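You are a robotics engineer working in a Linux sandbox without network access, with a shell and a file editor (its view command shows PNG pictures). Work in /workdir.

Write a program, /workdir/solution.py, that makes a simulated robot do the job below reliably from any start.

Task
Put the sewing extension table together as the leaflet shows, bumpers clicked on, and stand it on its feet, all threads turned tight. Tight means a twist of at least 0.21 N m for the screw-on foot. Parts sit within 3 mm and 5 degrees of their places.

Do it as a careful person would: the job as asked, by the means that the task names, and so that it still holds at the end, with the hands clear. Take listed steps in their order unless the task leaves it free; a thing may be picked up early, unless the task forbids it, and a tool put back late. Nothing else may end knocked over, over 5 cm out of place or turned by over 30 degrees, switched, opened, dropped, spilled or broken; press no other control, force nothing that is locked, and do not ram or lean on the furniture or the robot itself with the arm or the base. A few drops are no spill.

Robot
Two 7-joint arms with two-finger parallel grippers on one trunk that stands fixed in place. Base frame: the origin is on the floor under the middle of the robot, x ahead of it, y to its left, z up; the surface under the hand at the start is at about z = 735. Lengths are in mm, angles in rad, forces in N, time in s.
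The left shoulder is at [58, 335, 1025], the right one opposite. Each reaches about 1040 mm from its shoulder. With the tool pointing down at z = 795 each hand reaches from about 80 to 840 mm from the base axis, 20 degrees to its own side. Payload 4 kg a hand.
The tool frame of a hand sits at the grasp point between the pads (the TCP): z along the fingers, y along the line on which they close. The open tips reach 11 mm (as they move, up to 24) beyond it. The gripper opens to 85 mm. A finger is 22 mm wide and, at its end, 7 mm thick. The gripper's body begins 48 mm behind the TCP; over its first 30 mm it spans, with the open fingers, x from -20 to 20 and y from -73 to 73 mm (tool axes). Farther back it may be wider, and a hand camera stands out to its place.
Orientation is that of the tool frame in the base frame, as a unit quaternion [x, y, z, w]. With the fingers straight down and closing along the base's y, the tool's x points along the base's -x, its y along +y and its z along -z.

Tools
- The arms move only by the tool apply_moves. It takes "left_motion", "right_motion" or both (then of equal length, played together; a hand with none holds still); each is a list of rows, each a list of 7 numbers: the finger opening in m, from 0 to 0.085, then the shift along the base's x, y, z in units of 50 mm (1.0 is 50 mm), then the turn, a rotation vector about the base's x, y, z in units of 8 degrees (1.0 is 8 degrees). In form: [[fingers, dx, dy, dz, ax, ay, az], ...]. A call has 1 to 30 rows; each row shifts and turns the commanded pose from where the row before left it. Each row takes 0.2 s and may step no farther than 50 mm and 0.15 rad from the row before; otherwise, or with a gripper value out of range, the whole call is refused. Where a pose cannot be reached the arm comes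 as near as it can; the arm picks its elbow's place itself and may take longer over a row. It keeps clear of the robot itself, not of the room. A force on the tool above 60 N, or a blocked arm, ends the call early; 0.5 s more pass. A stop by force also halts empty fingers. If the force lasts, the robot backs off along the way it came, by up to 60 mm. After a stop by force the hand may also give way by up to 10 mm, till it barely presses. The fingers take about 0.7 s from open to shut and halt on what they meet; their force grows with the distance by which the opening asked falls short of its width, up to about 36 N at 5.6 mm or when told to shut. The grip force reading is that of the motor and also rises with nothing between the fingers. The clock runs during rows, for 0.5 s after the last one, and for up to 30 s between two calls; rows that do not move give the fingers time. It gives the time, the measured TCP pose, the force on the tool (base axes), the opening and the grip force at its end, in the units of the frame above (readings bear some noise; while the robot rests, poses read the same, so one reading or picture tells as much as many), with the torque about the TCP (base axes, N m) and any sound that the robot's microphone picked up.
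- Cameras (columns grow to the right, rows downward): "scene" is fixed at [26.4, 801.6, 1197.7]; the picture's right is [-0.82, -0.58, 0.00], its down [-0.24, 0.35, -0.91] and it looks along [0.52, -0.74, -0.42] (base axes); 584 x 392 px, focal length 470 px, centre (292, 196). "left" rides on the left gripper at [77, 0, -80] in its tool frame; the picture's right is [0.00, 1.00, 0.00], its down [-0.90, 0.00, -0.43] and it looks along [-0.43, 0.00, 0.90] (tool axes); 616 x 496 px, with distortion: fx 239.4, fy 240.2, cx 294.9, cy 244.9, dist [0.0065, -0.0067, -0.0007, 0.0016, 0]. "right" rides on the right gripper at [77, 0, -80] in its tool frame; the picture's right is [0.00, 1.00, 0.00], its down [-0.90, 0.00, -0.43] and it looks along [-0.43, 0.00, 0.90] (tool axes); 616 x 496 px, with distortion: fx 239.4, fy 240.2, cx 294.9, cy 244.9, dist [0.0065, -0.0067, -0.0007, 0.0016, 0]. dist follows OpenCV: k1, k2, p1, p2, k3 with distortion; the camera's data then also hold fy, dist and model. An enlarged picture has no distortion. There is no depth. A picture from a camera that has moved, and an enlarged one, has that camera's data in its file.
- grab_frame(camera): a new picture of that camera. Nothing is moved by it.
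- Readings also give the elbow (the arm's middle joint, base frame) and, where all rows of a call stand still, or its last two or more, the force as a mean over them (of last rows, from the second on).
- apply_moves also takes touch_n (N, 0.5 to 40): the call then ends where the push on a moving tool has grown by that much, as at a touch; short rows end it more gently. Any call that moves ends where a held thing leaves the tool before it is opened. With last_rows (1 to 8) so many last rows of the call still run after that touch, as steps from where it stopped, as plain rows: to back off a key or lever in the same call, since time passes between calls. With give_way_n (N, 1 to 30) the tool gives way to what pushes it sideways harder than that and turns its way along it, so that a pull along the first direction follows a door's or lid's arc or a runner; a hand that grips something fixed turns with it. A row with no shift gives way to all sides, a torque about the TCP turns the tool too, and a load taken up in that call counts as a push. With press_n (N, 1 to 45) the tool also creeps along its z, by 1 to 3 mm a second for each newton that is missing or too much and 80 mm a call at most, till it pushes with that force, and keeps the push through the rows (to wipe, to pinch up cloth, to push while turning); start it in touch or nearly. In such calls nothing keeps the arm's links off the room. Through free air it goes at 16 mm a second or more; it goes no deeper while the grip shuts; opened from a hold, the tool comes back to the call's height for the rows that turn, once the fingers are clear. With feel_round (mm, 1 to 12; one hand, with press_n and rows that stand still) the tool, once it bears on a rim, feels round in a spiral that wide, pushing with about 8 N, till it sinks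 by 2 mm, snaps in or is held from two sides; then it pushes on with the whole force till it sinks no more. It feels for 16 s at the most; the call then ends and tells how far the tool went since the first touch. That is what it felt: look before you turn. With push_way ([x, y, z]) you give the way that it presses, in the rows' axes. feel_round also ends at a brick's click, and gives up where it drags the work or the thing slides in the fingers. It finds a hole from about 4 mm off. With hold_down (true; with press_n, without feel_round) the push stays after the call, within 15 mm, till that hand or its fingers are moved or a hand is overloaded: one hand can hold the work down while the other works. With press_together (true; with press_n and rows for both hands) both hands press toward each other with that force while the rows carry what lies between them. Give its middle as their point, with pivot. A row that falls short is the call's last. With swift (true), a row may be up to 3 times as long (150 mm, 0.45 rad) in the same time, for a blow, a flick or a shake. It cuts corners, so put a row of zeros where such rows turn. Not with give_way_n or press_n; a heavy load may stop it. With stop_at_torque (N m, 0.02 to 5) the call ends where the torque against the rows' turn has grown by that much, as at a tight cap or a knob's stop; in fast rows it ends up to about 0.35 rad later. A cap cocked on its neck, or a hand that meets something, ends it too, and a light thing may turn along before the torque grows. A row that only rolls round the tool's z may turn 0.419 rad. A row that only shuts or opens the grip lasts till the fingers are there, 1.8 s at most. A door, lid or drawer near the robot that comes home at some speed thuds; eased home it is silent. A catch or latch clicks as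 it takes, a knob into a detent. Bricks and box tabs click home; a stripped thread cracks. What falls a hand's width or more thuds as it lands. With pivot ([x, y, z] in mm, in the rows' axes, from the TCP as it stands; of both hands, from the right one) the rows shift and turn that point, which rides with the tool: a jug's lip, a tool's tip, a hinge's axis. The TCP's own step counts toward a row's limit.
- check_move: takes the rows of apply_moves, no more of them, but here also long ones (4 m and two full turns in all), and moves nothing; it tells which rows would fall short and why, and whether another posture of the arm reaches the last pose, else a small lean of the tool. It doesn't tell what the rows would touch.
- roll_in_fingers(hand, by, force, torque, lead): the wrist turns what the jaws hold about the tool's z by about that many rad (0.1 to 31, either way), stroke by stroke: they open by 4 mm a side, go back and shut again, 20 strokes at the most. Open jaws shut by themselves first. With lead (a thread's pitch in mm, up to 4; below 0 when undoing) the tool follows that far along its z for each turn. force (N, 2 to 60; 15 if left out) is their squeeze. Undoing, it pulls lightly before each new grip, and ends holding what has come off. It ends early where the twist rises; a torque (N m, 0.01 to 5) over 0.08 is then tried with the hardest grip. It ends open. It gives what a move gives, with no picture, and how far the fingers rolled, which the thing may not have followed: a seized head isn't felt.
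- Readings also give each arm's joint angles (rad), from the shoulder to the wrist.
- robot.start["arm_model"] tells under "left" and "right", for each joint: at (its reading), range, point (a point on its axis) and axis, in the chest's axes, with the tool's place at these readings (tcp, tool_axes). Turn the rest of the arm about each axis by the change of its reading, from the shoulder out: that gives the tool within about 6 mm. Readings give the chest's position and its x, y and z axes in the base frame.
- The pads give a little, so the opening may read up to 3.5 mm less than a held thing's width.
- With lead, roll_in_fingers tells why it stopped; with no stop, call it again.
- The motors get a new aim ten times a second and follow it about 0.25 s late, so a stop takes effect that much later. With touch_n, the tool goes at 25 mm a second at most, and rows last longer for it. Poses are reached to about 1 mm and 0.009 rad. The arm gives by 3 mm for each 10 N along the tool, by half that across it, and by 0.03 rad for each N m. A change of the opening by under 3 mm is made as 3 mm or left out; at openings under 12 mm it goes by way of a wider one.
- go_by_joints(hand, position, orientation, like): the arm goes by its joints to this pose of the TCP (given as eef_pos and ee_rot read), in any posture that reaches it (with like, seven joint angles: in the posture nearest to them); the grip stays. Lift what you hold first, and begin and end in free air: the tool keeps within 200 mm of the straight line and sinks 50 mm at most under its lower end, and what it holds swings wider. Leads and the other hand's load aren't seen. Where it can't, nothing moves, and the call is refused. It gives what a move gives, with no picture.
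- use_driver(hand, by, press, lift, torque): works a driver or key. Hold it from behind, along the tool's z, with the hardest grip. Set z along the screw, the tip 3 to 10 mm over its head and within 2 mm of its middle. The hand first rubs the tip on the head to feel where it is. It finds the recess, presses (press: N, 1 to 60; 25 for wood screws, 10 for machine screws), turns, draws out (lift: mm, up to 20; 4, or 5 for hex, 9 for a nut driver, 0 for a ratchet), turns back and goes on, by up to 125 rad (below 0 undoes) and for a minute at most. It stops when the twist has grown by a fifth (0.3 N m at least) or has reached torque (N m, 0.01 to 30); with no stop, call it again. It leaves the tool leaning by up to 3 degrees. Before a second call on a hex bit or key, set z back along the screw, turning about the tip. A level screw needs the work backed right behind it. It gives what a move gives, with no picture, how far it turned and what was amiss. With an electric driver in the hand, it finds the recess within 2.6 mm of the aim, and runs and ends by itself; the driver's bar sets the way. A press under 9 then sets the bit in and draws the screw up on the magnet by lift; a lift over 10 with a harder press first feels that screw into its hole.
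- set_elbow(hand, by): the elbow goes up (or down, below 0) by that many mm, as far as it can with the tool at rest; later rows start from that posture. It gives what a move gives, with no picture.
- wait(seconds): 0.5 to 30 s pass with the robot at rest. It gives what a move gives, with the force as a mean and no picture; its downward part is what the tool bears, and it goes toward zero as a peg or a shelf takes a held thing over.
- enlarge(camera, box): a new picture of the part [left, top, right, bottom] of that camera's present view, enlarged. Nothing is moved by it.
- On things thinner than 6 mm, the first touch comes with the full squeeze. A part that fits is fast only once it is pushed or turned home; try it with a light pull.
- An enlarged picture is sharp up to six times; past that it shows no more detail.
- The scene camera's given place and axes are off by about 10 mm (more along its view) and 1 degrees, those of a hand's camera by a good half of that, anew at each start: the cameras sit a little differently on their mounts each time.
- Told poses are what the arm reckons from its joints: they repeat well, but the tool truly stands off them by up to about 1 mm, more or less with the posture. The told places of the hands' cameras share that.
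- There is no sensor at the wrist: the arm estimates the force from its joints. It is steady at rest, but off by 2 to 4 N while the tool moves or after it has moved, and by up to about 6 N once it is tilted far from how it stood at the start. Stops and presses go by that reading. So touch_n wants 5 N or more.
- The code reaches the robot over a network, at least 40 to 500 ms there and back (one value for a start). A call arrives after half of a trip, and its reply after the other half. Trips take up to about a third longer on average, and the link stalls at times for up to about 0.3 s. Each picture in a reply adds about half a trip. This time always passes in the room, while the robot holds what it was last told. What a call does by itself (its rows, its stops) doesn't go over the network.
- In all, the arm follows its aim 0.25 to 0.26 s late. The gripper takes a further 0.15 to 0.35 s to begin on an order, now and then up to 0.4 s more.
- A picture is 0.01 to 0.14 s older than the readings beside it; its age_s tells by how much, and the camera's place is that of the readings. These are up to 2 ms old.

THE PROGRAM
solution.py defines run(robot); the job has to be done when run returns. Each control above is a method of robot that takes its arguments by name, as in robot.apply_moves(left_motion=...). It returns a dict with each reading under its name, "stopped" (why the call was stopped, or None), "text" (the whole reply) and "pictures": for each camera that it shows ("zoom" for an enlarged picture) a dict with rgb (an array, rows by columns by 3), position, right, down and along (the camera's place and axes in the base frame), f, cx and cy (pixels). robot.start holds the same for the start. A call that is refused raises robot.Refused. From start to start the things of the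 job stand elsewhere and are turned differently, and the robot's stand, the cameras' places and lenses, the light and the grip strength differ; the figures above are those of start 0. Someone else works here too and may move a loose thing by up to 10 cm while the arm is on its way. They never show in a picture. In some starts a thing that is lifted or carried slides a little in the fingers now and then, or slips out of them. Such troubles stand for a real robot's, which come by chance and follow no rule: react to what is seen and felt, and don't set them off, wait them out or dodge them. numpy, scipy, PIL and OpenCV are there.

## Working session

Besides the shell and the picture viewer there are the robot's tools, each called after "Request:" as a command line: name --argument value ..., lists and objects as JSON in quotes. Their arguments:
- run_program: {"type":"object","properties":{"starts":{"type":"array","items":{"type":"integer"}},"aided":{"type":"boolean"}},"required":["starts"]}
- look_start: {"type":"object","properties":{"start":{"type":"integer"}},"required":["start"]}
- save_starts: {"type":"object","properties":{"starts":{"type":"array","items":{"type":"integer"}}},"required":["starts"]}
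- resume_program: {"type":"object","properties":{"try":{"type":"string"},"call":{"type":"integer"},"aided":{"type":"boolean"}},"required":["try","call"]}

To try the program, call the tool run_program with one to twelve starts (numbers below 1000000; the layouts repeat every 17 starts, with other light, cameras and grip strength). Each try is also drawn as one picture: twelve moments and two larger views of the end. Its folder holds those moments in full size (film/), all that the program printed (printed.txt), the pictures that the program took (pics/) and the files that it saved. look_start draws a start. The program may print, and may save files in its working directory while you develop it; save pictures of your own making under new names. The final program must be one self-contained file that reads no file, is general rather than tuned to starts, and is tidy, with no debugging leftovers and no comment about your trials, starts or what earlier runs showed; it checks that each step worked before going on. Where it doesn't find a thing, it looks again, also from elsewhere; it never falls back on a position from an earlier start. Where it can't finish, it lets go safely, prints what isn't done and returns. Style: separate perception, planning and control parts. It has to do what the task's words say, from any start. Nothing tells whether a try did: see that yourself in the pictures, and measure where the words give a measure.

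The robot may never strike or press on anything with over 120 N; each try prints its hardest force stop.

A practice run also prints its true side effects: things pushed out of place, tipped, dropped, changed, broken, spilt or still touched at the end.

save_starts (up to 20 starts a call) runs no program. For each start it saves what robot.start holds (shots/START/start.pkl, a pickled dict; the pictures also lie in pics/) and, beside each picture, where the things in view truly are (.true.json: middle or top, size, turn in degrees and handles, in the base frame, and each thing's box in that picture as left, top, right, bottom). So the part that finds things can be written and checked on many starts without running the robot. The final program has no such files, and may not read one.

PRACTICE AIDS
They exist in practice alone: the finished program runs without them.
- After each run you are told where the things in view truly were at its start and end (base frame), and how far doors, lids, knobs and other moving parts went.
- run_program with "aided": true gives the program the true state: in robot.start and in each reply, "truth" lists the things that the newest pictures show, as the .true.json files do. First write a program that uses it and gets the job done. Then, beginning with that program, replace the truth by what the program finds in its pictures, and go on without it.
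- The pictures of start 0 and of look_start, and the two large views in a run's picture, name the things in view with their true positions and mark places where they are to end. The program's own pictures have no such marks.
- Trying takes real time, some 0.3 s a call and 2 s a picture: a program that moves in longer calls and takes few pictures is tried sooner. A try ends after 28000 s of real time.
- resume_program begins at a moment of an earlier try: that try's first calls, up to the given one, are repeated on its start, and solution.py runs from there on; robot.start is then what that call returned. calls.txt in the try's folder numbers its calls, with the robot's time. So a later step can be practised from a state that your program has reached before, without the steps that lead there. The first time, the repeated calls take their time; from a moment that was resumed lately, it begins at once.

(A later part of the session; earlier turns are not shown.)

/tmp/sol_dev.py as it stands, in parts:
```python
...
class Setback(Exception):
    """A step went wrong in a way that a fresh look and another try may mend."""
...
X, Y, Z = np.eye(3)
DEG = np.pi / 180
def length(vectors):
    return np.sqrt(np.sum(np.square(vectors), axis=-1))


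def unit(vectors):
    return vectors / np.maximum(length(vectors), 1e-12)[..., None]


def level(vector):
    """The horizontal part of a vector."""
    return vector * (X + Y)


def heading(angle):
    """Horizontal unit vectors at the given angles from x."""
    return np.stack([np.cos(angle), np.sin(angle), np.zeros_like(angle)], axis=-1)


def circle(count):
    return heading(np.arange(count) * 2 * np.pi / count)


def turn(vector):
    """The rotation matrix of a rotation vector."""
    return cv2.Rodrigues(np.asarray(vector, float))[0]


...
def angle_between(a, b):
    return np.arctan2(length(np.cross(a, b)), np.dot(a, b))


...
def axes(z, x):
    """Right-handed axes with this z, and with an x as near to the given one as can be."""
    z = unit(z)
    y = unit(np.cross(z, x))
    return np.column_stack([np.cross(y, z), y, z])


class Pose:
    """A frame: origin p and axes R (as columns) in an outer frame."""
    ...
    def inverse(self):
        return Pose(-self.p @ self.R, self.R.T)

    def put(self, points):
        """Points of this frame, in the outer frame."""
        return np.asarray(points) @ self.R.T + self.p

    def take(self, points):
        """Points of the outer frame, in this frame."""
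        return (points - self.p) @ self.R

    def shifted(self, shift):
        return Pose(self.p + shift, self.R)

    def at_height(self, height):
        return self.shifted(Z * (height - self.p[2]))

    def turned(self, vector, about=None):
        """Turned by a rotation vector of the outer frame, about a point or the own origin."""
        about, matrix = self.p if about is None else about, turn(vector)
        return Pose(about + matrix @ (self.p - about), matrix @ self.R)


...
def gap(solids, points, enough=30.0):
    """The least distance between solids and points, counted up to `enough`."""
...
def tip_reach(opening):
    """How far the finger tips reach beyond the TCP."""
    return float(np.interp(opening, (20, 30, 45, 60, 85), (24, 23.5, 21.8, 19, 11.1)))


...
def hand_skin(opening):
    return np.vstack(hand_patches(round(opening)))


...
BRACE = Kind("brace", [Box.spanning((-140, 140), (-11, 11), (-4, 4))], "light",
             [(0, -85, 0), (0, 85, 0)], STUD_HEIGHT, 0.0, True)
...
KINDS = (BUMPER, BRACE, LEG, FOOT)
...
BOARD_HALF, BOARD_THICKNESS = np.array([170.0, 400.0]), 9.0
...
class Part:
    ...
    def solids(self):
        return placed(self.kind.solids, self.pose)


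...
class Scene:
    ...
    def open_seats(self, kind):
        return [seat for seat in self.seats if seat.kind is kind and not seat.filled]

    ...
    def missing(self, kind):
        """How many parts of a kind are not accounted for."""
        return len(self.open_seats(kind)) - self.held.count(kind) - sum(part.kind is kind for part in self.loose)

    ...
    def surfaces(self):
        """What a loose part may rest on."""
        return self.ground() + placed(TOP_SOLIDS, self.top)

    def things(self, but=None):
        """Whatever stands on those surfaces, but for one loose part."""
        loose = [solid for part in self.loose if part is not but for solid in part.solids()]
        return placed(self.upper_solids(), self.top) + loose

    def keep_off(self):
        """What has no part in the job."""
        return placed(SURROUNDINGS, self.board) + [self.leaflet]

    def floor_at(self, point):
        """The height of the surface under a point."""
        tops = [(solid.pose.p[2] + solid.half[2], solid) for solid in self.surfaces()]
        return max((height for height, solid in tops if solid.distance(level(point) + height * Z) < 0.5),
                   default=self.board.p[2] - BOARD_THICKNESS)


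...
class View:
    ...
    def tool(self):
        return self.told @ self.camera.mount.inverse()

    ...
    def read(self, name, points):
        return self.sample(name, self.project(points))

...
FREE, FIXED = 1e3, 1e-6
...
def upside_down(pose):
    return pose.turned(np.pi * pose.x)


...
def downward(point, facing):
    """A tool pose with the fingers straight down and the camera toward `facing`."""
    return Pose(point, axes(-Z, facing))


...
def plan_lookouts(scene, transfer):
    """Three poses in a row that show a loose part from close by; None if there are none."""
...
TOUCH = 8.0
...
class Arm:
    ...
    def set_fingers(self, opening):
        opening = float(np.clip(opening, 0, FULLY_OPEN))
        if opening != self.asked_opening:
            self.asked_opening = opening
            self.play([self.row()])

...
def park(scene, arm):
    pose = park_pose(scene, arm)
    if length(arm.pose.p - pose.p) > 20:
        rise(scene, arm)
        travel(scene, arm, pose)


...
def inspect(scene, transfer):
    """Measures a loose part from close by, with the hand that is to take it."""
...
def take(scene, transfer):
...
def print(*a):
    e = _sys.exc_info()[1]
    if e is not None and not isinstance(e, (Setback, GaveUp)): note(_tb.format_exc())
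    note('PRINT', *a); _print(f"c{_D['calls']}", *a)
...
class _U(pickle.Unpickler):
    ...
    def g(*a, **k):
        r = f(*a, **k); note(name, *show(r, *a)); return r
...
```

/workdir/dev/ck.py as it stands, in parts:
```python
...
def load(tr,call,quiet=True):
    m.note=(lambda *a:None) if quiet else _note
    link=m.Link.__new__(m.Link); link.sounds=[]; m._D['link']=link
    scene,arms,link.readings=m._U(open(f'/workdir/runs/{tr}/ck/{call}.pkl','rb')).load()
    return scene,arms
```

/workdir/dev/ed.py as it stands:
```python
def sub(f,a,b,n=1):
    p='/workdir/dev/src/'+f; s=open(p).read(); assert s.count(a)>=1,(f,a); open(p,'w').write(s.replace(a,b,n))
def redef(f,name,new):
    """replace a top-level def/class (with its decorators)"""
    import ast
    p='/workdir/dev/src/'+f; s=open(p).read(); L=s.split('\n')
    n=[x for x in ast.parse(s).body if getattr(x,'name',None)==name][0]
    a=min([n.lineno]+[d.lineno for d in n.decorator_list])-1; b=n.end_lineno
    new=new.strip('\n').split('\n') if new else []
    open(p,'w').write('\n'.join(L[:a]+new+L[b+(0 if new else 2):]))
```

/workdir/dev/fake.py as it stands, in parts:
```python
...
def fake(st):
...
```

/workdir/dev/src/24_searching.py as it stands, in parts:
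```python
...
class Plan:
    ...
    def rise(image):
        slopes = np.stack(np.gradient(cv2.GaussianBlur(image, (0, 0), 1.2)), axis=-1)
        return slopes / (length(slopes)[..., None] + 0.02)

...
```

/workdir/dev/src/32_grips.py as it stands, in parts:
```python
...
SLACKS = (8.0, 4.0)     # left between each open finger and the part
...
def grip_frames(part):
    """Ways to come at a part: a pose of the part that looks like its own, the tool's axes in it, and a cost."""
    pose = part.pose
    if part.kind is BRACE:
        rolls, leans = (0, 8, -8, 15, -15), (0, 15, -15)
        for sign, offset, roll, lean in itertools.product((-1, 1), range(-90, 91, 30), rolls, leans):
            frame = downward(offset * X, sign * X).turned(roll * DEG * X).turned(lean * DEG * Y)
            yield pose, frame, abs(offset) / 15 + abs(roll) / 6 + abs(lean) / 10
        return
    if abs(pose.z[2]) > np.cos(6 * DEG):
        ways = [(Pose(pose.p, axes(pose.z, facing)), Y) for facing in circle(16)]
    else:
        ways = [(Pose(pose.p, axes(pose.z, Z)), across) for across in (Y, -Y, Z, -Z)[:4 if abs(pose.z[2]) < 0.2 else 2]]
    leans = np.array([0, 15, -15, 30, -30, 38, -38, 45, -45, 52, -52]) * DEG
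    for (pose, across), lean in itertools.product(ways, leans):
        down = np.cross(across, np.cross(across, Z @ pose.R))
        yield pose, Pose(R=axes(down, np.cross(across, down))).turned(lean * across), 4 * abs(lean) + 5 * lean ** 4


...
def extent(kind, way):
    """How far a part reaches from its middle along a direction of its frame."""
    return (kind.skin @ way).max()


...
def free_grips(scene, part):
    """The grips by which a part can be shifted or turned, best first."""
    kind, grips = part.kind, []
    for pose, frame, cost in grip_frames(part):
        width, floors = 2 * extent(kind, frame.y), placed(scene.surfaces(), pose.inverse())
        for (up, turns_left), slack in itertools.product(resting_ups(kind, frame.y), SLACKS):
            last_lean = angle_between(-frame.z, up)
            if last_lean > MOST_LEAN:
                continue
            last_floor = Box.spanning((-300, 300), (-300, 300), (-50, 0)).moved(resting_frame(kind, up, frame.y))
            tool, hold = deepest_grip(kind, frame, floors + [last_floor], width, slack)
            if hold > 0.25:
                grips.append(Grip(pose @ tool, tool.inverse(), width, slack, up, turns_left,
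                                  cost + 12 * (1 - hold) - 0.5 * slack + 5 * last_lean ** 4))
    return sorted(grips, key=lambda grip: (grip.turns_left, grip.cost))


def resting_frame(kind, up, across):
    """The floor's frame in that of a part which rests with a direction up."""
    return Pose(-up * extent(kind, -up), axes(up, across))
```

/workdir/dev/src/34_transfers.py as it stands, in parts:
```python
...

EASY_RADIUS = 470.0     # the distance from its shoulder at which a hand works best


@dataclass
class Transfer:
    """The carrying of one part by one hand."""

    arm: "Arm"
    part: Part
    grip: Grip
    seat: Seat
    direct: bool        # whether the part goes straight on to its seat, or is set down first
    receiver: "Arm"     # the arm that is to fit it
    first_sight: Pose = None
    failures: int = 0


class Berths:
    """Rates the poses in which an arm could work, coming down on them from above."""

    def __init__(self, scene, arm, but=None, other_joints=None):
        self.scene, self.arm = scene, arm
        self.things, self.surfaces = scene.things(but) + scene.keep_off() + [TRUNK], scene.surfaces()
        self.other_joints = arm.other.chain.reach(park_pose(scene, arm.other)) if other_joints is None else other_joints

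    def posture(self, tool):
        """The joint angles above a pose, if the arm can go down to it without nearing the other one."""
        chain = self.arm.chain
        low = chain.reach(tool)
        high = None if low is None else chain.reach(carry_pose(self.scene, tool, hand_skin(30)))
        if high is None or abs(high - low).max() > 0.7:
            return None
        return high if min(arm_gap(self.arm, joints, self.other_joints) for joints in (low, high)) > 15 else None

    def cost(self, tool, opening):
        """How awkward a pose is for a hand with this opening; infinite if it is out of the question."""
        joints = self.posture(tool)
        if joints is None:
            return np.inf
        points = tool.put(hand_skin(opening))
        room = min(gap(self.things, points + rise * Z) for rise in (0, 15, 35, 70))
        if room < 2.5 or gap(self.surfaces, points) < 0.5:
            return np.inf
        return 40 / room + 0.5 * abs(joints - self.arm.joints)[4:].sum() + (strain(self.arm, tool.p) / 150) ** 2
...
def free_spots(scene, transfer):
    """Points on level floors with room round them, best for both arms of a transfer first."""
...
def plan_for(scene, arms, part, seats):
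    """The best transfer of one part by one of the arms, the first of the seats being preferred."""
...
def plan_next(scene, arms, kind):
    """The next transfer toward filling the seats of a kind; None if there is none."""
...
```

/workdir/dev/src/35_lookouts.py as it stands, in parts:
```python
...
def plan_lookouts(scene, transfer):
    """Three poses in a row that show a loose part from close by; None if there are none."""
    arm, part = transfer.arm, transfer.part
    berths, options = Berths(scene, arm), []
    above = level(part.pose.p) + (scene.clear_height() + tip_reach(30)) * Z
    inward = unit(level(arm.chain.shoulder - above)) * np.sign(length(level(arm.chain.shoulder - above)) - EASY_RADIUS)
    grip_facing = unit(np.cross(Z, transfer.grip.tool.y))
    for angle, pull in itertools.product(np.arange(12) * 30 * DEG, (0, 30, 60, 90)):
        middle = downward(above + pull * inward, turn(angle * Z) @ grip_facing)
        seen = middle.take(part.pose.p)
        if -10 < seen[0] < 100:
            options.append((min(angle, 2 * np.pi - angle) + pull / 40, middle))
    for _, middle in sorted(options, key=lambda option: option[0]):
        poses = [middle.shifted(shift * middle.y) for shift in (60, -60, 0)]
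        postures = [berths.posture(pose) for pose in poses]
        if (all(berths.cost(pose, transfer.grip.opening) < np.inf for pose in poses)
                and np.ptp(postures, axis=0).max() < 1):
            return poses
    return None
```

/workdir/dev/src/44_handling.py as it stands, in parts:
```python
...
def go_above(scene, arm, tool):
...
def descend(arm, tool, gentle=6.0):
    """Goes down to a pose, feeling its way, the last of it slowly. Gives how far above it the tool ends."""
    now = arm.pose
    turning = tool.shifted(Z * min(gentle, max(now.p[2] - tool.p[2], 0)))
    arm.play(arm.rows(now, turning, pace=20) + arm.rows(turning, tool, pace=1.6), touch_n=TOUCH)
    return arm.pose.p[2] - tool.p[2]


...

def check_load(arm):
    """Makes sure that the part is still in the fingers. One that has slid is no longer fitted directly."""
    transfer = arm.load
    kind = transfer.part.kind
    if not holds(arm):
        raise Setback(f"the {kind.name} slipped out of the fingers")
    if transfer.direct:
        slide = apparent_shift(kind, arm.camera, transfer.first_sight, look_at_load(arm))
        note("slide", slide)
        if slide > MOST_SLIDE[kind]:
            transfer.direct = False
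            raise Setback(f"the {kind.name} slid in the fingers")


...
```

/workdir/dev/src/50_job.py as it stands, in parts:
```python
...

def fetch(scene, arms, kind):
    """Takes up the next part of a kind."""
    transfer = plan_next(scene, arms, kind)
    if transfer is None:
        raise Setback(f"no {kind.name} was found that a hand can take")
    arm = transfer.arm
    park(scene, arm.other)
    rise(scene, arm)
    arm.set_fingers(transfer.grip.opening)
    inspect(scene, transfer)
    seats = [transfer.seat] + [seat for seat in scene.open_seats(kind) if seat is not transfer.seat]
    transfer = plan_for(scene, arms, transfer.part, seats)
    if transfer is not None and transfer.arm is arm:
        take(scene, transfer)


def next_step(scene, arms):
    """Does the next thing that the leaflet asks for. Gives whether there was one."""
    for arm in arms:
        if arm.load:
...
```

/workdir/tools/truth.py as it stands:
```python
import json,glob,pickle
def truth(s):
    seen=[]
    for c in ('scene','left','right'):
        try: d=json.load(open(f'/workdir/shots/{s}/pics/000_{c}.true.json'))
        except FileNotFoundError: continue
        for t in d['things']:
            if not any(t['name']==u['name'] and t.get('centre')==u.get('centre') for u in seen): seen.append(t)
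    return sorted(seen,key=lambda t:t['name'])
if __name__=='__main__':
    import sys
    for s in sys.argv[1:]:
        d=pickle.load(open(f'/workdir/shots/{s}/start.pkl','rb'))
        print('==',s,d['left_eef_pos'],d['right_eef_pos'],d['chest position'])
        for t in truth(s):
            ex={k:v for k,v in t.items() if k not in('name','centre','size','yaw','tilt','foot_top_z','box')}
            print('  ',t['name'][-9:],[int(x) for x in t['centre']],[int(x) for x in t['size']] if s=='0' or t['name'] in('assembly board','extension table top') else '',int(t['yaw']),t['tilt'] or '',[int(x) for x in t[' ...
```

```bash
cd /workdir; sed -n 95,167p dev/src/24_searching.py
```

```text
def calibrate(camera, top, views):
    """Finds how a camera sits on its mount, and its colour cast, from views of the top."""
    fit = fit_shape(TOP_SHAPE, top, views, (12, 8, 5, 3, 2, 1, 1), (FREE, FREE, 3, 0.002, 0.002, 1), camera=camera)
    face, colours = fit.pose.put([(x, y, 0) for x in range(-100, 21, 20) for y in range(-60, 61, 20)]), []
    for view in views:
        columns, rows = view.project(face)[view.sees(face)].round().astype(int).T
        colours += [colour / colour.mean() for colour in view.rgb[rows, columns] if 60 < colour.max() < 245]
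    if colours:
        camera.white = np.median(colours, axis=0).astype(np.float32)
    return fit


def find_spots(plan, views, tint, radius, longest, rises, most):
    """The points, strongest first, where the views agree on a spot of a tint and size."""
    width, span = (2 * int(size / plan.step) + 1 for size in (radius, longest))
    disc = cv2.getStructuringElement(cv2.MORPH_ELLIPSE, (width, width)).astype(np.float32)

    def stand_out(image):
        excess = np.minimum(*(cv2.morphologyEx(image, cv2.MORPH_TOPHAT, np.ones(line, np.uint8))
                              for line in ((span, 3), (3, span))))
        return cv2.filter2D(np.tanh(excess / (5 * LEAST_CONTRAST[tint])), -1, disc / disc.sum())

    volume = np.array([plan.blend(views, tint, rise, stand_out)[0][..., 0] for rise in rises])
    strength, layer = volume.max(axis=0), volume.argmax(axis=0)
    strength = cv2.GaussianBlur(strength, (0, 0), 0.25 * radius / plan.step)
    peaks = (strength > 0.1) & (strength == ndimage.maximum_filter(strength, width + 2))
    points = plan.points[peaks] + np.array(rises)[layer[peaks], None] * Z
    return points[np.argsort(-strength[peaks])[:most]]


def resting_poses(scene, kind, point):
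    """The ways in which a round part may rest near a point, each with its freedom."""
    ups = (Z,) if len(kind.solids) == 1 else (Z, -Z)
    floors = {round(scene.floor_at(point + shift), 1) for shift in 12 * circle(8)}
    for floor in floors:
        for up in ups:
            yield Pose(point, axes(up, X)).at_height(floor + kind.height / 2), (FREE, FREE, 0.5, 0.02, 0.02, FIXED)
        for way in circle(8)[:4 * len(ups)]:
            yield Pose(point, axes(way, Z)).at_height(floor + kind.width / 2), (0.5, FREE, FREE, 1, 0.03, FIXED)
    if len(floors) > 1:
        downhill = unit(-sum(way * scene.floor_at(point + 15 * way) for way in circle(16)))
        for up in ups:
            tipped = Pose(point, axes(up, downhill)).turned(30 * DEG * np.cross(Z, downhill))
            yield tipped.at_height(np.mean(list(floors)) + 0.6 * kind.height), (FREE, FREE, 3, 0.1, 0.15, FIXED)


def merit(fit):
    return fit.match * fit.contrast ** 0.25 if fit.count > 15 else 0.0


def recognise(scene, kind, point, views, reaches):
    """The best fit of a round part near a point."""
    views = sorted((view for view in views if view.sees(point[None])[0]), key=lambda view: view.grain(point))[:5]
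    return max((fit_shape(SHAPES[kind], guess, views, reaches, freedom)
                for guess, freedom in resting_poses(scene, kind, point)), key=merit)


def find_round_parts(scene, plan, views, kind, wanted):
    rises = np.array([-BOARD_THICKNESS, 0]) + min(kind.width, kind.height) / 2
    spots = find_spots(plan, views, kind.tint, kind.width / 2, max(kind.width, kind.height), rises, 30)
    spots = [spot for spot in spots if gap(scene.things(), spot[None]) > 4]
    return [recognise(scene, kind, spot, views, (14, 9, 5, 3, 2)) for spot in spots[:2 * wanted + 4]]


def find_braces(plan, views):
    """Fits a brace to each pair of dark spots that lie as far apart as its holes."""
    spots, fits = find_spots(plan, views, "dark", BRACE_HOLE_RADIUS, 10, (-1, 3, 8, 13), 100), []
    for a, b in itertools.combinations(spots, 2):
        if abs(length(b - a) - np.ptp(BRACE_HOLES)) < 4:
            guess = Pose((a + b) / 2, axes(np.cross(b - a, np.cross(Z, b - a)), b - a)).shifted(-BRACE.height / 2 * Z)
            near = [view for view in views if view.sees(guess.p[None])[0]]
            if fit_shape(SHAPES[BRACE], guess, near, (3,), (3, 3, 2, 0.01, 0.02, 0.02)).match > 0.25:
                fits.append(fit_shape(SHAPES[BRACE], guess, views, (4, 3, 2, 2), (5, 5, 5, 0.3, 0.1, 0.1)))
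```

```bash
cd /workdir; cat dev/fake.py; ls /tmp/*.py; cat /tmp/plan.py 2>/dev/null | head -50; python3 dev/runs.py 020_start34 2 1 51 52
```

```text
"""offline scenes from the saved truth"""
import sys,pickle,time; sys.path.insert(0,'/workdir/dev')
from data import *
from truth import truth
class FakeRobot:
    def __init__(s,st): s.start=pickle.load(open(f'/workdir/shots/{st}/start.pkl','rb'))
def set_joints(arm,q):
    p=arm.chain.forward(q)[0]; r=arm.link.readings
    r[arm.side+'_joint angles']=list(q); r[arm.side+'_eef_pos']=list(p.p); r[arm.side+'_ee_rot']=list(Rotation.from_matrix(p.R).as_quat())
def fake(st):
    arms=make_arms(FakeRobot(st)); scene=Scene(); T=truth(st)
    for t in T:
        c=np.array(t['centre'],float); yw=t['yaw']*DEG
        if 'board' in t['name']: scene.board=Pose((*c[:2],744),turn(Z*(yw+np.pi/2)))
        elif 'table top' in t['name']: scene.top=Pose((*c[:2],749.5),turn(Z*yw))
    for t in T:
        c=np.array(t['centre'],float); yw=t['yaw']*DEG
        for k in KINDS:
            if t['name'].endswith(k.name):
                pose=Pose(c,turn(Z*yw))
                tl=t['tilt']*DEG
                if tl>2*DEG:
                    l=scene.board.take(c); out=scene.board.R@(np.sign(l[0])*X if 170-abs(l[0])<400-abs(l[1]) else np.sign(l[1])*Y)
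                    if t['tilt']>85: pose=pose.turned(tl*pose.x)
                    elif k is BRACE:
                        best=None
                        for r in np.arange(-16,17,1.):
                            for q in np.arange(-4,4.1,.25):
                                P=pose.turned(r*DEG*pose.x).turned(q*DEG*pose.y); g=abs(gap(scene.surfaces(),P.put(k.skin)))+abs(angle_between(P.z,Z)-tl)/DEG*.3
                                if best is None or g<best[0]: best=(g,P)
                        pose=best[1]
                    else: pose=pose.turned(tl*np.cross(Z,out))
                pose=pose.shifted(-Z*gap(scene.surfaces(),pose.put(k.skin)))
                p=Part(k,pose); p.truth=t; scene.loose.append(p)
    L=[t for t in T if 'leaflet' in t['name']]
    if L:
        yw=(L[0]['yaw']+90)*DEG; c=np.array(L[0]['centre'])-96.5*heading(yw); c[2]=735
        scene.leaflet=leaflet_room(Pose(c,turn(yw*Z)@turn(LEAFLET_LEAN*Y)),-220,220)
    else: scene.leaflet=leaflet_room(leaflet_pose(scene.board,250,0),-300,300)
    if scene.board.x[0]<0: scene.board=scene.board.turned(np.pi*Z)
    for a in arms: set_joints(a,a.chain.reach(park_pose(scene,a)))
    return scene,arms
/tmp/cl.py
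/tmp/d1.py
/tmp/d2.py
/tmp/d3.py
/tmp/d4.py
/tmp/e2.py
/tmp/ex.py
/tmp/final.py
/tmp/flip.py
/tmp/flip2.py
/tmp/flip2m.py
/tmp/flip3.py
/tmp/lf.py
/tmp/plan.py
/tmp/sol_dev.py
/tmp/surv.py
/tmp/t.py
/tmp/t2.py
/tmp/toptest.py
/tmp/wallbias.py
import sys; sys.path.insert(0,'/workdir/dev')
from fake import *
def lean(p): return np.degrees(angle_between(-p.z,Z))
for st in map(int,sys.argv[1:]):
    scene,arms=fake(st); out=[]; t0=time.time(); worst=0
    for kind in KINDS:
        for n in range(9):
            if not scene.open_seats(kind): break
            t=time.time(); T=plan_next(scene,arms,kind); worst=max(worst,time.time()-t)
            if T is None: out.append(f'NO PLAN {kind.name}'); break
            a,L=T.arm,T.grip; scene.loose.remove(T.part)
            if T.direct: T.seat.filled=True; out.append(a.side[0].upper()+(f'{L.part.p[0]:+.0f}' if abs(L.part.p[0])>1 else '')+('s' if L.slack<8 else ''))
            else:
                P=plan_setting_down(scene,T); new=P@L.part
                if kind is BRACE: new=Pose(new.p,axes(Z,new.x))
                if kind.reversible and new.z[2]<-.5: new=upside_down(new)
                scene.loose.append(Part(kind,new))
                out.append(f'[{a.side[0]} {kind.name} {T.part.pose.p[:2].astype(int)} t{np.degrees(angle_between(T.part.pose.z,Z)):.0f}->{new.p.astype(int)} t{np.degrees(angle_between(new.z,Z)):.0f} lean {lean(L.tool):.0f}/{lean(P):.0f} w{L.width:.0f}+{L.slack:.0f} c{L.cost:.0f} o{L.part.inverse().p.round()}]')
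        out.append('|')
    for s in scene.seats*('s' in sys.argv[0][5:]):
        if s.kind is FOOT:
            t=time.time(); p=plan_screwing(scene,arms,s); worst=max(worst,time.time()-t)
            out.append('NOSCREW' if p is None else f'{p.arm.side[0]}{p.stroke:.1f}/{length(p.held.pose.p-s.pose.p):.0f}')
    print(st,' '.join(out),'%.0fs worst %.1f'%(time.time()-t0,worst),flush=True)
```

View /workdir/view/v.png

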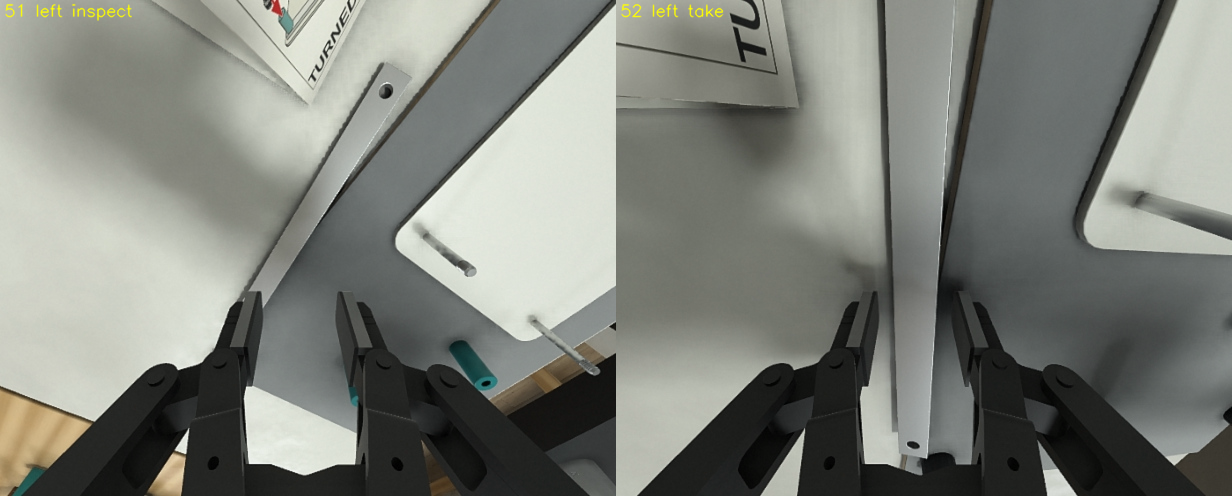

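```bash
cd /workdir; python3 - <<'EOF'
import sys; sys.path.insert(0,'dev')
from ed import *
sub('24_searching.py','(0.5, FREE, FREE, 1, 0.03, FIXED)','(0.5, FREE, FREE, 1, 0.006, FIXED)')
sub('32_grips.py','np.array([0, 15, -15, 30, -30, 38, -38, 45, -45, 52, -52]) * DEG','np.array([0, 15, -15, 31, -31, 38, -38, 45, -45, 52, -52]) * DEG')
sub('32_grips.py','''            if hold > 0.25:
''','''            if hold > 0.25 and gap([last_floor], tool.put(hand_skin(width + 2 * slack))) > 0.5:
''')
redef('34_transfers.py','plan_setting_down','''
def onward_tools(scene, part, turns_left):
    """The tool's poses, in a resting part's frame, for the grips that bring it a step nearer to upright."""
    grips = [grip for grip in free_grips(scene, part) if grip.turns_left < turns_left and grip.slack == SLACKS[0]]
    return [(part.pose.inverse() @ grip.tool, grip.opening) for grip in grips]


def plan_setting_down(scene, transfer):
    """The tool's pose in which a part is best set down, so that it can be taken on; None if there is none."""
    kind, grip, onward = transfer.part.kind, transfer.grip, None
    giving, receiving, spare = (Berths(scene, arm, but=transfer.part)
                                for arm in (transfer.arm, transfer.receiver, transfer.receiver.other))
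    resting = resting_frame(kind, grip.up, grip.part.R[1]).inverse()

    def can_be_taken(pose):
        if grip.turns_left == 0:
            return any(receiving.posture(downward(pose.p + 20 * Z, way)) is not None for way in (pose.x, -pose.x))
        ways = (True for tool, opening in onward for berths in (receiving, spare)
                if berths.cost(pose @ tool, opening) < np.inf)
        return sum(itertools.islice(ways, SPARE_GRIPS)) == SPARE_GRIPS

    for spot in itertools.islice(free_spots(scene, transfer), 60):
        options = []
        for facing in circle(12) @ scene.board.R.T:
            pose = Pose(spot, axes(Z, facing)) @ resting
            points = pose.put(kind.skin)
            if gap(giving.things, points) > 6 and gap(giving.surfaces, points) > -0.3:
                options.append((giving.cost(pose @ grip.part.inverse(), grip.opening), pose))
        for cost, pose in sorted(options, key=lambda option: option[0]):
            if grip.turns_left and onward is None:
                onward = onward_tools(scene, Part(kind, pose), grip.turns_left)
            if cost < np.inf and can_be_taken(pose):
                return pose @ grip.part.inverse()
    return None
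''')
sub('34_transfers.py','''EASY_RADIUS = 470.0     # the distance from its shoulder at which a hand works best
''','''EASY_RADIUS = 470.0     # the distance from its shoulder at which a hand works best
SPARE_GRIPS = 3         # how many ways there have to be to turn a part on from where it is set down
''')
redef('50_job.py','fetch','''
def fetch(scene, arms, kind):
    """Takes up the next part of a kind, after a close look at it with the hand that takes it."""
    transfer, examiners = plan_next(scene, arms, kind), []
    if transfer is None:
        raise Setback(f"no {kind.name} was found that a hand can take")
    while transfer is not None and transfer.arm not in examiners:
        arm = transfer.arm
        park(scene, arm.other)
        rise(scene, arm)
        arm.set_fingers(transfer.grip.opening)
        inspect(scene, transfer)
        examiners.append(arm)
        seats = [transfer.seat] + [seat for seat in scene.open_seats(kind) if seat is not transfer.seat]
        transfer = plan_for(scene, arms, transfer.part, seats)
    if transfer is not None:
        park(scene, transfer.arm.other)
        take(scene, transfer)
''')
EOF
cat > /tmp/plan2.py <<'EOF'
import sys; sys.path.insert(0,'/workdir/dev')
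from fake import *
def lean(p): return np.degrees(angle_between(-p.z,Z))
def scatter(scene,part,rng,wide):
    k=part.kind
    for _ in range(200):
        p=scene.board.put((rng.uniform(-165,165),rng.uniform(-450,450),0)) if wide else scene.top.put((rng.uniform(-190,190),rng.uniform(-150,150),0))
        fl=[scene.floor_at(p+s) for s in 25*circle(8)]
        if np.ptp(fl)>.5: continue
        if k is BRACE: pose=Pose(p,axes(Z,heading(rng.uniform(0,7))))
        else: pose=Pose(p,axes(heading(rng.uniform(0,7)),Z)) if rng.random()<.7 else Pose(p,axes(-Z if not k.reversible else Z,X))
        pose=pose.at_height(fl[0]+extent(k,-Z@pose.R))
        if gap(scene.things(but=part),pose.put(k.skin))>1 and gap(scene.surfaces(),pose.put(k.skin))>-.3: part.pose=pose; return
for seed in range(int(sys.argv[1]),int(sys.argv[2])):
    st=seed%17; rng=np.random.default_rng(seed)
    scene,arms=fake(st); out=[]; t0=time.time(); worst=0
    for kind in KINDS:
        done=False
        for n in range(14):
            if not scene.open_seats(kind): break
            if seed>=17 and not done and (rng.random()<.4 or len(scene.open_seats(kind))==1):
                scatter(scene,[p for p in scene.loose if p.kind is kind][0],rng,rng.random()<.5); done=True
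            t=time.time(); T=plan_next(scene,arms,kind); worst=max(worst,time.time()-t)
            if T is None:
                out.append(f'NOPLAN {kind.name} {[(scene.top.take(p.pose.p).round(),p.pose.p.round(),p.pose.z.round(1)) for p in scene.loose if p.kind is kind]}'); pickle.dump([(p.kind.name,p.pose.p,p.pose.R) for p in scene.loose],open(f'/tmp/np{seed}{kind.name}.pkl','wb'))
                scene.loose=[p for p in scene.loose if p.kind is not kind]
                for s in scene.open_seats(kind): s.filled=True
                break
            a,L=T.arm,T.grip
            if plan_lookouts(scene,T) is None: out.append('NOLOOK')
            scene.loose.remove(T.part)
            if T.direct: T.seat.filled=True; out.append(a.side[0].upper())
            else:
                P=plan_setting_down(scene,T); new=P@L.part
                new=new.turned(rng.normal()*3*DEG*Z).shifted(level(rng.normal(size=3)))
                if kind is BRACE: new=Pose(new.p,axes(Z,new.x))
                if kind.reversible and new.z[2]<-.5: new=upside_down(new)
                scene.loose.append(Part(kind,new))
                out.append(f'[{a.side[0]}{np.degrees(angle_between(T.part.pose.z,Z)):.0f}>{np.degrees(angle_between(new.z,Z)):.0f}]')
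        else: out.append('LOOP')
        out.append('|')
    print(seed,st,''.join(out),'%.0fs worst %.1f'%(time.time()-t0,worst),flush=True)
EOF
export OMP_NUM_THREADS=1 OPENBLAS_NUM_THREADS=1; (timeout 550 python3 /tmp/plan2.py 0 17 > /tmp/p1.txt 2>&1 &  timeout 550 python3 /tmp/plan2.py 17 40 > /tmp/p2.txt 2>&1; wait); cat /tmp/p1.txt /tmp/p2.txt | sed 's/array//g'
```

```text
0 0 LR|[l15>0]LR|LLRR|LL[r27>0]RR| 7s worst 1.5
1 1 [r90>0]LR|LR|LLRR|LLRR| 7s worst 1.8
2 2 RR|RR|[l0>0]LLRR|RLRR| 12s worst 7.5
3 3 R[l0>0]L|L[r4>0]R|LLLR|LLLR| 16s worst 8.5
4 4 RL|LR|LLLR|[l180>90][l90>0]LLLR| 16s worst 8.0
5 5 LR|LR|LLRR|L[r34>0]L[r28>0]RR| 8s worst 1.3
6 6 RL|LR|[l0>0]LRRL|LRRR| 13s worst 7.9
7 7 [l0>0]LR|LR|LLRR|[l33>0]LL[l0>0]R[r24>0]R| 24s worst 9.1
8 8 LL|LR|LLLR|LLR[r0>0]R| 12s worst 7.4
9 9 RR|LR|L[l90>90]LL[l90>0]R|LLR[r0>0]L| 20s worst 9.7
10 10 LR|LL|LL[l90>90][l90>0]LR|LLLR| 10s worst 3.0
11 11 LR|LR|LLRR|LLLR| 4s worst 0.7
12 12 RR|LR|LLR[r90>0]R|LLR[r37>0]R| 7s worst 1.3
13 13 [l90>90][l90>0]LR|LL|LLRR|LLRR| 8s worst 2.1
14 14 LR|LR|LLLR|LRLL| 4s worst 0.6
15 15 LR|LR|LLRR|L[r32>0]LRR| 5s worst 1.1
16 16 LR|LR|LLLR|LR[r33>0]RR| 5s worst 1.0
17 0 L[l90>0]L|[l15>0]LL|L[r90>90][l90>0]LRR|L[l90>0]L[r27>0]RR| 19s worst 4.8
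18 1 [r90>180][l180>90][l90>0]LR|LR|LR[r90>0]RR|L[l90>0]LRR| 36s worst 10.3
19 2 R[r180>90][r90>0]R|RR|[l0>0]LL[l90>0]RR|R[r180>90][l90>0]LRR| 38s worst 9.0
20 3 [l90>90][r90>0][l0>0]RL|LR|LLL[r90>0]R|L[l90>0]LLR| 24s worst 8.9
21 4 R[r90>0]L|LR|LLR[r90>0]R|L[l180>90][l90>0]LLR| 21s worst 9.6
22 5 [l90>0]LR|LR|LL[l90>0]LR|L[r34>0][l90>0]LL[r28>0]R| 12s worst 1.8
23 6 R[r90>0]L|LL|[l0>0]LR[l90>0]LR|R[r90>90][l90>0]LRR| 20s worst 6.1
24 7 [r90>90][l90>0]LR|LL|LRLR|[l33>0]LL[r90>0]R[l0>0]R| 19s worst 6.8
25 8 [r180>90][l90>0]LL|LL|L[l90>0]LLR|L[r90>90][r90>0]RR[r0>0]R| 27s worst 6.5
26 9 R[l90>90][r90>0]L|RL|L[l90>90][l90>0]LL[l90>0]R|L[l90>90][l90>0]LR[r0>0]L| 29s worst 7.4
27 10 L[r90>0]L|LR|LL[l90>90][l90>0]LL|LL[l90>90][l90>0]LR| 16s worst 3.3
28 11 L[r90>90][l90>0]L|RR|LRRR|L[l180>90][l90>0]LLR| 19s worst 7.5
29 12 [l90>0]LR|LR|LLL[r90>0]R|LLR[r90>0]R| 8s worst 1.5
30 13 [r90>0]LR|LL|L[r90>0]LRR|L[r90>0]LRR| 8s worst 1.3
31 14 L[l90>0]L|LR|[l90>0]LLLR|L[l90>0]LLR| 9s worst 1.4
32 15 [r90>90]R[r90>0]R|LR|LL[l90>0]RR|L[r180>90][l90>0]LRR| 21s worst 8.4
33 16 L[r90>0]L|LR|LLLR|LR[r33>0]R[r180>90][r90>0]R| 17s worst 8.1
34 0 [l90>90][l90>0]LR|[l15>0]LR|LLLR|LL[l90>90][r27>0][r90>0]RR| 16s worst 2.8
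35 1 R[r90>0]L|LR|LL[l90>0]RR|L[l90>0]LRR| 8s worst 1.5
36 2 [r90>0]RR|RR|L[l90>0]LRR|R[r90>90][r90>0]RRR| 12s worst 3.1
37 3 R[l90>0]L|L[r4>0]R|LRLR|L[l180>90]L[r90>0]RR| 17s worst 7.7
38 4 R[l90>0]L|LL|L[r90>0]LRR|L[l180>90][l90>0]LLR| 17s worst 7.5
39 5 L[r90>90][l90>0]L|LL|LLRR|L[r34>0][l90>90][l90>0]LL[r28>0]R| 18s worst 3.8
```

```bash
cd /workdir; export OMP_NUM_THREADS=1 OPENBLAS_NUM_THREADS=1; (timeout 560 python3 /tmp/plan2.py 40 80 > /tmp/p1.txt 2>&1 &  timeout 560 python3 /tmp/plan2.py 80 120 > /tmp/p2.txt 2>&1; wait); cat /tmp/p1.txt /tmp/p2.txt | wc -l; cat /tmp/p1.txt /tmp/p2.txt | sed 's/array//g' | grep -E "NO|LOOP|rror"
```

```text
50
44 10 [l180>90][l90>0]LR|LL|LL[r90>0]LR|LLRNOPLAN foot [(([-112.,  -54.,   14.]), ([426., 262., 764.]), ([ 0.4, -0.9,  0. ]))]| 20s worst 6.8
86 1 [r90>0]LNOPLAN bumper [(([-227.,  121.,    3.]), ([658., 280., 753.]), ([ 0.8, -0.6,  0. ]))]|LL|L[l90>0]LRR|L[l90>90][l90>0]LRR| 15s worst 3.4
93 8 L[r90>90][l90>0]L|LNOPLAN brace [(([-180.,   57.,  -10.]), ([640., -14., 739.]), ([0., 0., 1.]))]|LL[l90>0]LL|L[l90>90][r90>0]LR[r0>0]R| 30s worst 6.9
103 1 [l180>90][l90>0]LR|LR|LRRR|LLNOLOOK[r90>0]RR| 16s worst 7.2
```

```bash
cd /workdir; python3 - <<'EOF'
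import sys; sys.path.insert(0,'dev')
from ed import *
s=open('dev/src/34_transfers.py').read()
s+='''

def free_run(scene, part, way):
    """How far a part can be pushed along a level direction without meeting anything or leaving the board."""
    points, things = part.pose.put(part.kind.skin), scene.things(but=part) + scene.keep_off()
    middle, run = scene.board.take(part.pose.p)[:2], 0.0
    room, bounds = min(gap(things, points), 2) - 0.5, np.maximum(abs(middle), BOARD_HALF - 25)
    while run < LONGEST_NUDGE:
        ahead = points + (run + 5) * way
        if (gap(things, ahead) < room or gap(scene.surfaces(), ahead) < -2
                or np.any(abs(scene.board.take(ahead.mean(axis=0))[:2]) > bounds + 3)):
            break
        run += 5
    return run


def plan_nudging(scene, arms, part):
    """A push with the shut fingers that takes a hemmed-in part into the open; None if there is none.

    It comes as the arm and the tool's poses at its start and its end.
    """
    points, options = part.pose.put(part.kind.skin), []
    berths = [Berths(scene, arm, but=part) for arm in arms]
    for way in circle(4 if part.kind is BRACE else 16) @ axes(Z, part.pose.x + part.pose.y).T @ turn(45 * DEG * Z):
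        run = free_run(scene, part, way)
        gain = gap(berths[0].things, points + run * way, 50)
        for facing, lean in itertools.product(circle(4) @ axes(Z, way).T, circle(4) if run >= 15 else ()):
            tips = part.pose.p - way * (((part.pose.p - points) @ way).max() + 11 + 4 * abs(facing @ way))
            floor = max(scene.floor_at(tips + shift + way * step) for shift in 13 * circle(8) for step in (0, run))
            for angle in (0, 20 * DEG):
                frame = axes(-Z, facing) @ turn(angle * lean)
                start = Pose(level(tips) + Z * (floor + 2.5 + 10 * angle) - tip_reach(0) * frame[:, 2], frame)
                end = start.shifted((run + 4) * way)
                if floor + 7 < points[:, 2].max() and gap(part.solids(), start.put(hand_skin(0))) > 1:
                    options += [(each.cost(start, 0) + each.cost(end, 0) + 10 * angle - gain, (each.arm, start, end))
                                for each in berths]
    cost, nudge = min(options, key=lambda option: option[0], default=(np.inf, None))
    return nudge if cost < np.inf else None
'''
open('/tmp/nudge_draft.py','w').write(s)
EOF
cat > /tmp/d5.py <<'EOF'
import sys; sys.path.insert(0,'/workdir/dev')
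from fake import *
for seed,kn in((44,'foot'),(86,'bumper'),(93,'brace')):
    scene,arms=fake(seed%17); K={k.name:k for k in KINDS}
    scene.loose=[Part(K[n],Pose(p,R)) for n,p,R in pickle.load(open(f'/tmp/np{seed}{kn}.pkl','rb'))]
    for k in KINDS:
        for s in scene.open_seats(k)[:scene.missing(k)]: s.filled=True
    part=[p for p in scene.loose if p.kind.name==kn][0]
    pts=part.pose.put(part.kind.skin)
    print(seed,part.pose.p,part.pose.x,scene.board.take(part.pose.p),'things',gap(scene.things(part),pts,99),'keepoff',gap(scene.keep_off(),pts,199),[(p.kind.name,(p.pose.p-part.pose.p).round()) for p in scene.loose if 0<length(p.pose.p-part.pose.p)<90])
    gs=free_grips(scene,part); print(len(gs))
    for a in arms:
        b=Berths(scene,a,but=part)
        print(a.side,'posture ok',sum(b.posture(g.tool) is not None for g in gs),'finite',[(g.turns_left,g.tool.z.round(1)) for g in gs if b.cost(g.tool,g.opening)<np.inf][:8])
EOF
python3 /tmp/d5.py
```

```text
44 [426.11 261.53 763.8 ] [0. 0. 1.] [-53.89 111.53  19.8 ] things 4.793206834156985 keepoff 199 []
108
left posture ok 80 finite []
right posture ok 58 finite []
86 [658.12 279.6  752.83] [0. 0. 1.] [121.19 226.75   8.83] things 2.185158951129564 keepoff 105.22157832609051 [('leg', array([29., 37., 14.]))]
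92
left posture ok 56 finite []
right posture ok 12 finite []
93 [639.84 -14.16 739.  ] [-0.19  0.98  0.  ] [ 260.84 -113.16   -5.  ] things 6.791175851336926 keepoff -10.340684014749371 []
84
left posture ok 56 finite []
right posture ok 76 finite []
```

```bash
cd /workdir; python3 - <<'EOF'
import sys; sys.path.insert(0,'dev')
from ed import *
s=open('dev/src/34_transfers.py').read()
s=s.replace('''SPARE_GRIPS = 3 ''','''LONGEST_NUDGE = 50.0
SPARE_GRIPS = 3 ''')
s+='''

@dataclass
class Nudge:
    """A push with the shut fingers that takes a hemmed-in part into the open."""

    arm: "Arm"
    start: Pose
    shift: np.ndarray


def free_run(scene, part, way):
    """How far a part can be pushed along a level direction without meeting anything or leaving the board."""
    points, things = part.pose.put(part.kind.skin), scene.things(but=part) + scene.keep_off()
    room = min(gap(things, points), 2) - 0.5
    bounds = np.maximum(abs(scene.board.take(part.pose.p)[:2]) + 3, BOARD_HALF - 25)
    for run in np.arange(0, LONGEST_NUDGE, 5):
        shift = (run + 5) * way
        if (gap(things, points + shift) < room or gap(scene.surfaces(), points + shift) < -2
                or np.any(abs(scene.board.take(part.pose.p + shift)[:2]) > bounds)):
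            return run
    return LONGEST_NUDGE


def pushing_tools(scene, part, way, run):
    """Poses of the shut fingers just behind a part, from which they can push it along a level direction."""
    for facing, lean in itertools.product(circle(4) @ axes(Z, way).T, (0 * X, X, -X, Y, -Y)):
        frame = axes(-Z, facing) @ turn(20 * DEG * lean)
        tips = part.pose.p - way * (extent(part.kind, -way @ part.pose.R) + 13 + 3 * abs(facing @ way))
        floor = max(scene.floor_at(tips + shift + step * way) for shift in 13 * circle(4) for step in (0, run))
        tool = Pose(tips - tip_reach(0) * frame[:, 2], frame)
        tool = tool.shifted(Z * (floor + 2.5 - tool.put(hand_skin(0))[:, 2].min()))
        if floor < part.pose.p[2] - 2 and gap(part.solids(), tool.put(hand_skin(0))) > 1:
            yield tool


def plan_nudging(scene, arms, part):
    """The nudge that gives a part most room; None if there is none."""
    options, berths = [], [Berths(scene, arm, but=part) for arm in arms]
    for way in circle(4) @ axes(Z, part.pose.x).T if part.kind is BRACE else circle(12):
        run = free_run(scene, part, way)
        if run < 15:
            continue
        room = gap(berths[0].things, part.pose.put(part.kind.skin) + run * way, 50)
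        for each, tool in itertools.product(berths, pushing_tools(scene, part, way, run)):
            nudge = Nudge(each.arm, tool, (run + 4) * way)
            cost = each.cost(tool, 0)
            if cost < np.inf:
                cost += each.cost(tool.shifted(nudge.shift), 0) + 10 * angle_between(tool.z, -Z) - room
                options.append((cost, nudge))
    cost, nudge = min(options, key=lambda option: option[0], default=(np.inf, None))
    return nudge if cost < np.inf else None
'''
open('dev/src/34_transfers.py','w').write(s)
sub('35_lookouts.py','''    for _, middle in sorted(options, key=lambda option: option[0]):
        poses = [middle.shifted(shift * middle.y) for shift in (60, -60, 0)]
''','''    for width, (_, middle) in itertools.product((60, 25), sorted(options, key=lambda option: option[0])):
        poses = [middle.shifted(shift * middle.y) for shift in (width, -width, 0)]
''')
sub('44_handling.py','''def check_load(arm):''','''def push(scene, nudge):
    arm = nudge.arm
    park(scene, arm.other)
    rise(scene, arm)
    arm.set_fingers(0)
    go_above(scene, arm, nudge.start)
    if descend(arm, nudge.start, gentle=3) < 1.5:
        arm.shift(nudge.shift, pace=3, touch_n=TOUCH)
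        arm.shift(-3 * unit(nudge.shift))
    rise(scene, arm)


def check_load(arm):''')
sub('50_job.py','''def fetch(''','''def make_room(scene, arms, kind):
    """Pushes one of the parts of a kind into the open, if that can be done."""
    for part in (part for part in scene.loose if part.kind is kind):
        nudge = plan_nudging(scene, arms, part)
        if nudge is not None:
            return push(scene, nudge)


def fetch(''')
sub('50_job.py','''    if transfer is None:
        raise Setback(f"no {kind.name} was found''','''    if transfer is None:
        make_room(scene, arms, kind)
        raise Setback(f"no {kind.name} was found''')
s=open('/tmp/plan2.py').read()
s=s.replace('''            if T is None:
''','''            if T is None:
                P=[p for p in scene.loose if p.kind is kind][0]; t=time.time(); N=plan_nudging(scene,arms,P)
                if N:
                    out.append(f'<NUDGE {N.arm.side} {N.shift.round()} {N.start.z.round(1)} {time.time()-t:.0f}s>'); P.pose=P.pose.shifted(N.shift-4*unit(N.shift))
                    P.pose=P.pose.shifted(-Z*gap(scene.surfaces(),P.pose.put(kind.skin))); continue
''').replace("for seed in range(int(sys.argv[1]),int(sys.argv[2])):","for seed in eval(sys.argv[1]):")
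s=s.replace("if gap(scene.things(but=part),pose.put(k.skin))>1 and","if gap(scene.keep_off(),pose.put(k.skin))>10 and (TIGHT or 30)>gap(scene.things(but=part),pose.put(k.skin),29)>1 and").replace("def lean","TIGHT=int(sys.argv[2])\ndef lean")
open('/tmp/plan2.py','w').write(s)
EOF
export OMP_NUM_THREADS=1 OPENBLAS_NUM_THREADS=1; (timeout 560 python3 /tmp/plan2.py "[44,86,103]+list(range(120,140))" 0 > /tmp/p1.txt 2>&1 &  timeout 560 python3 /tmp/plan2.py "range(200,240)" 10 > /tmp/p2.txt 2>&1; wait); cat /tmp/p1.txt /tmp/p2.txt | wc -l; cat /tmp/p1.txt /tmp/p2.txt | sed 's/array//g' | grep -E "NO|LOOP|rror|NUDGE"
```

```text
41
44 10 [l180>90][l90>0]LR|LL|LL[r90>0]LR|LLRNOPLAN foot [(([-112.,  -54.,   14.]), ([426., 262., 764.]), ([ 0.4, -0.9,  0. ]))]| 23s worst 8.7
86 1 [r90>0]L<NUDGE left [-19.   0.   0.] [ 0.  0. -1.] 1s>NOPLAN bumper [(([-226.,  106.,    3.]), ([643., 280., 753.]), ([ 0.8, -0.6,  0. ]))]|LL|L[l90>0]LRR|L[l90>90][l90>0]LRR| 20s worst 4.5
103 1 [l180>90][l90>0]LR|LR|LRRR|LLNOLOOK[r90>0]RR| 17s worst 8.0
202 15 R<NUDGE left [-27.  47.   0.] [-0.3 -0.2 -0.9] 1s>[l90>0]R|LR|LLR[r90>0]R|L[r32>0]LR[l180>90][l90>0]R| 27s worst 9.2
205 1 [r90>0]L[r180>90][l90>0]L|LR|LRRR|LRRNOPLAN foot [(([-116.,  -54.,   14.]), ([481., 172., 764.]), ([-0.4,  0.9,  0. ]))]| 22s worst 6.8
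206 2 R<NUDGE right [-54.   0.   0.] [-0.3  0.  -0.9] 1s><NUDGE right [-54.   0.   0.] [-0.3  0.  -0.9] 1s>[l90>180][r180>90][r90>0]R|RL|[l0>0]LLR[r90>90][r90>0]R|R[r90>90][l90>0]LRR| 52s worst 8.0
211 7 [l0>0]L[l180>90][l90>0]L|LL|L[r90>90][r90>0]RLR|L[l0>0]R[r24>0]RNOPLAN foot [(([-77.,  58.,  14.]), ([345., 180., 764.]), ([0.9, 0.5, 0. ]))]| 49s worst 9.8
216 12 R<NUDGE right [54.  0.  0.] [-0.  -0.3 -0.9] 1s>[r90>180][l180>90][l90>0]L|RR|LL[l90>90][r90>0]R[r90>0]R|L[r180>90][l90>0]LR[r37>0]R| 51s worst 9.3
```

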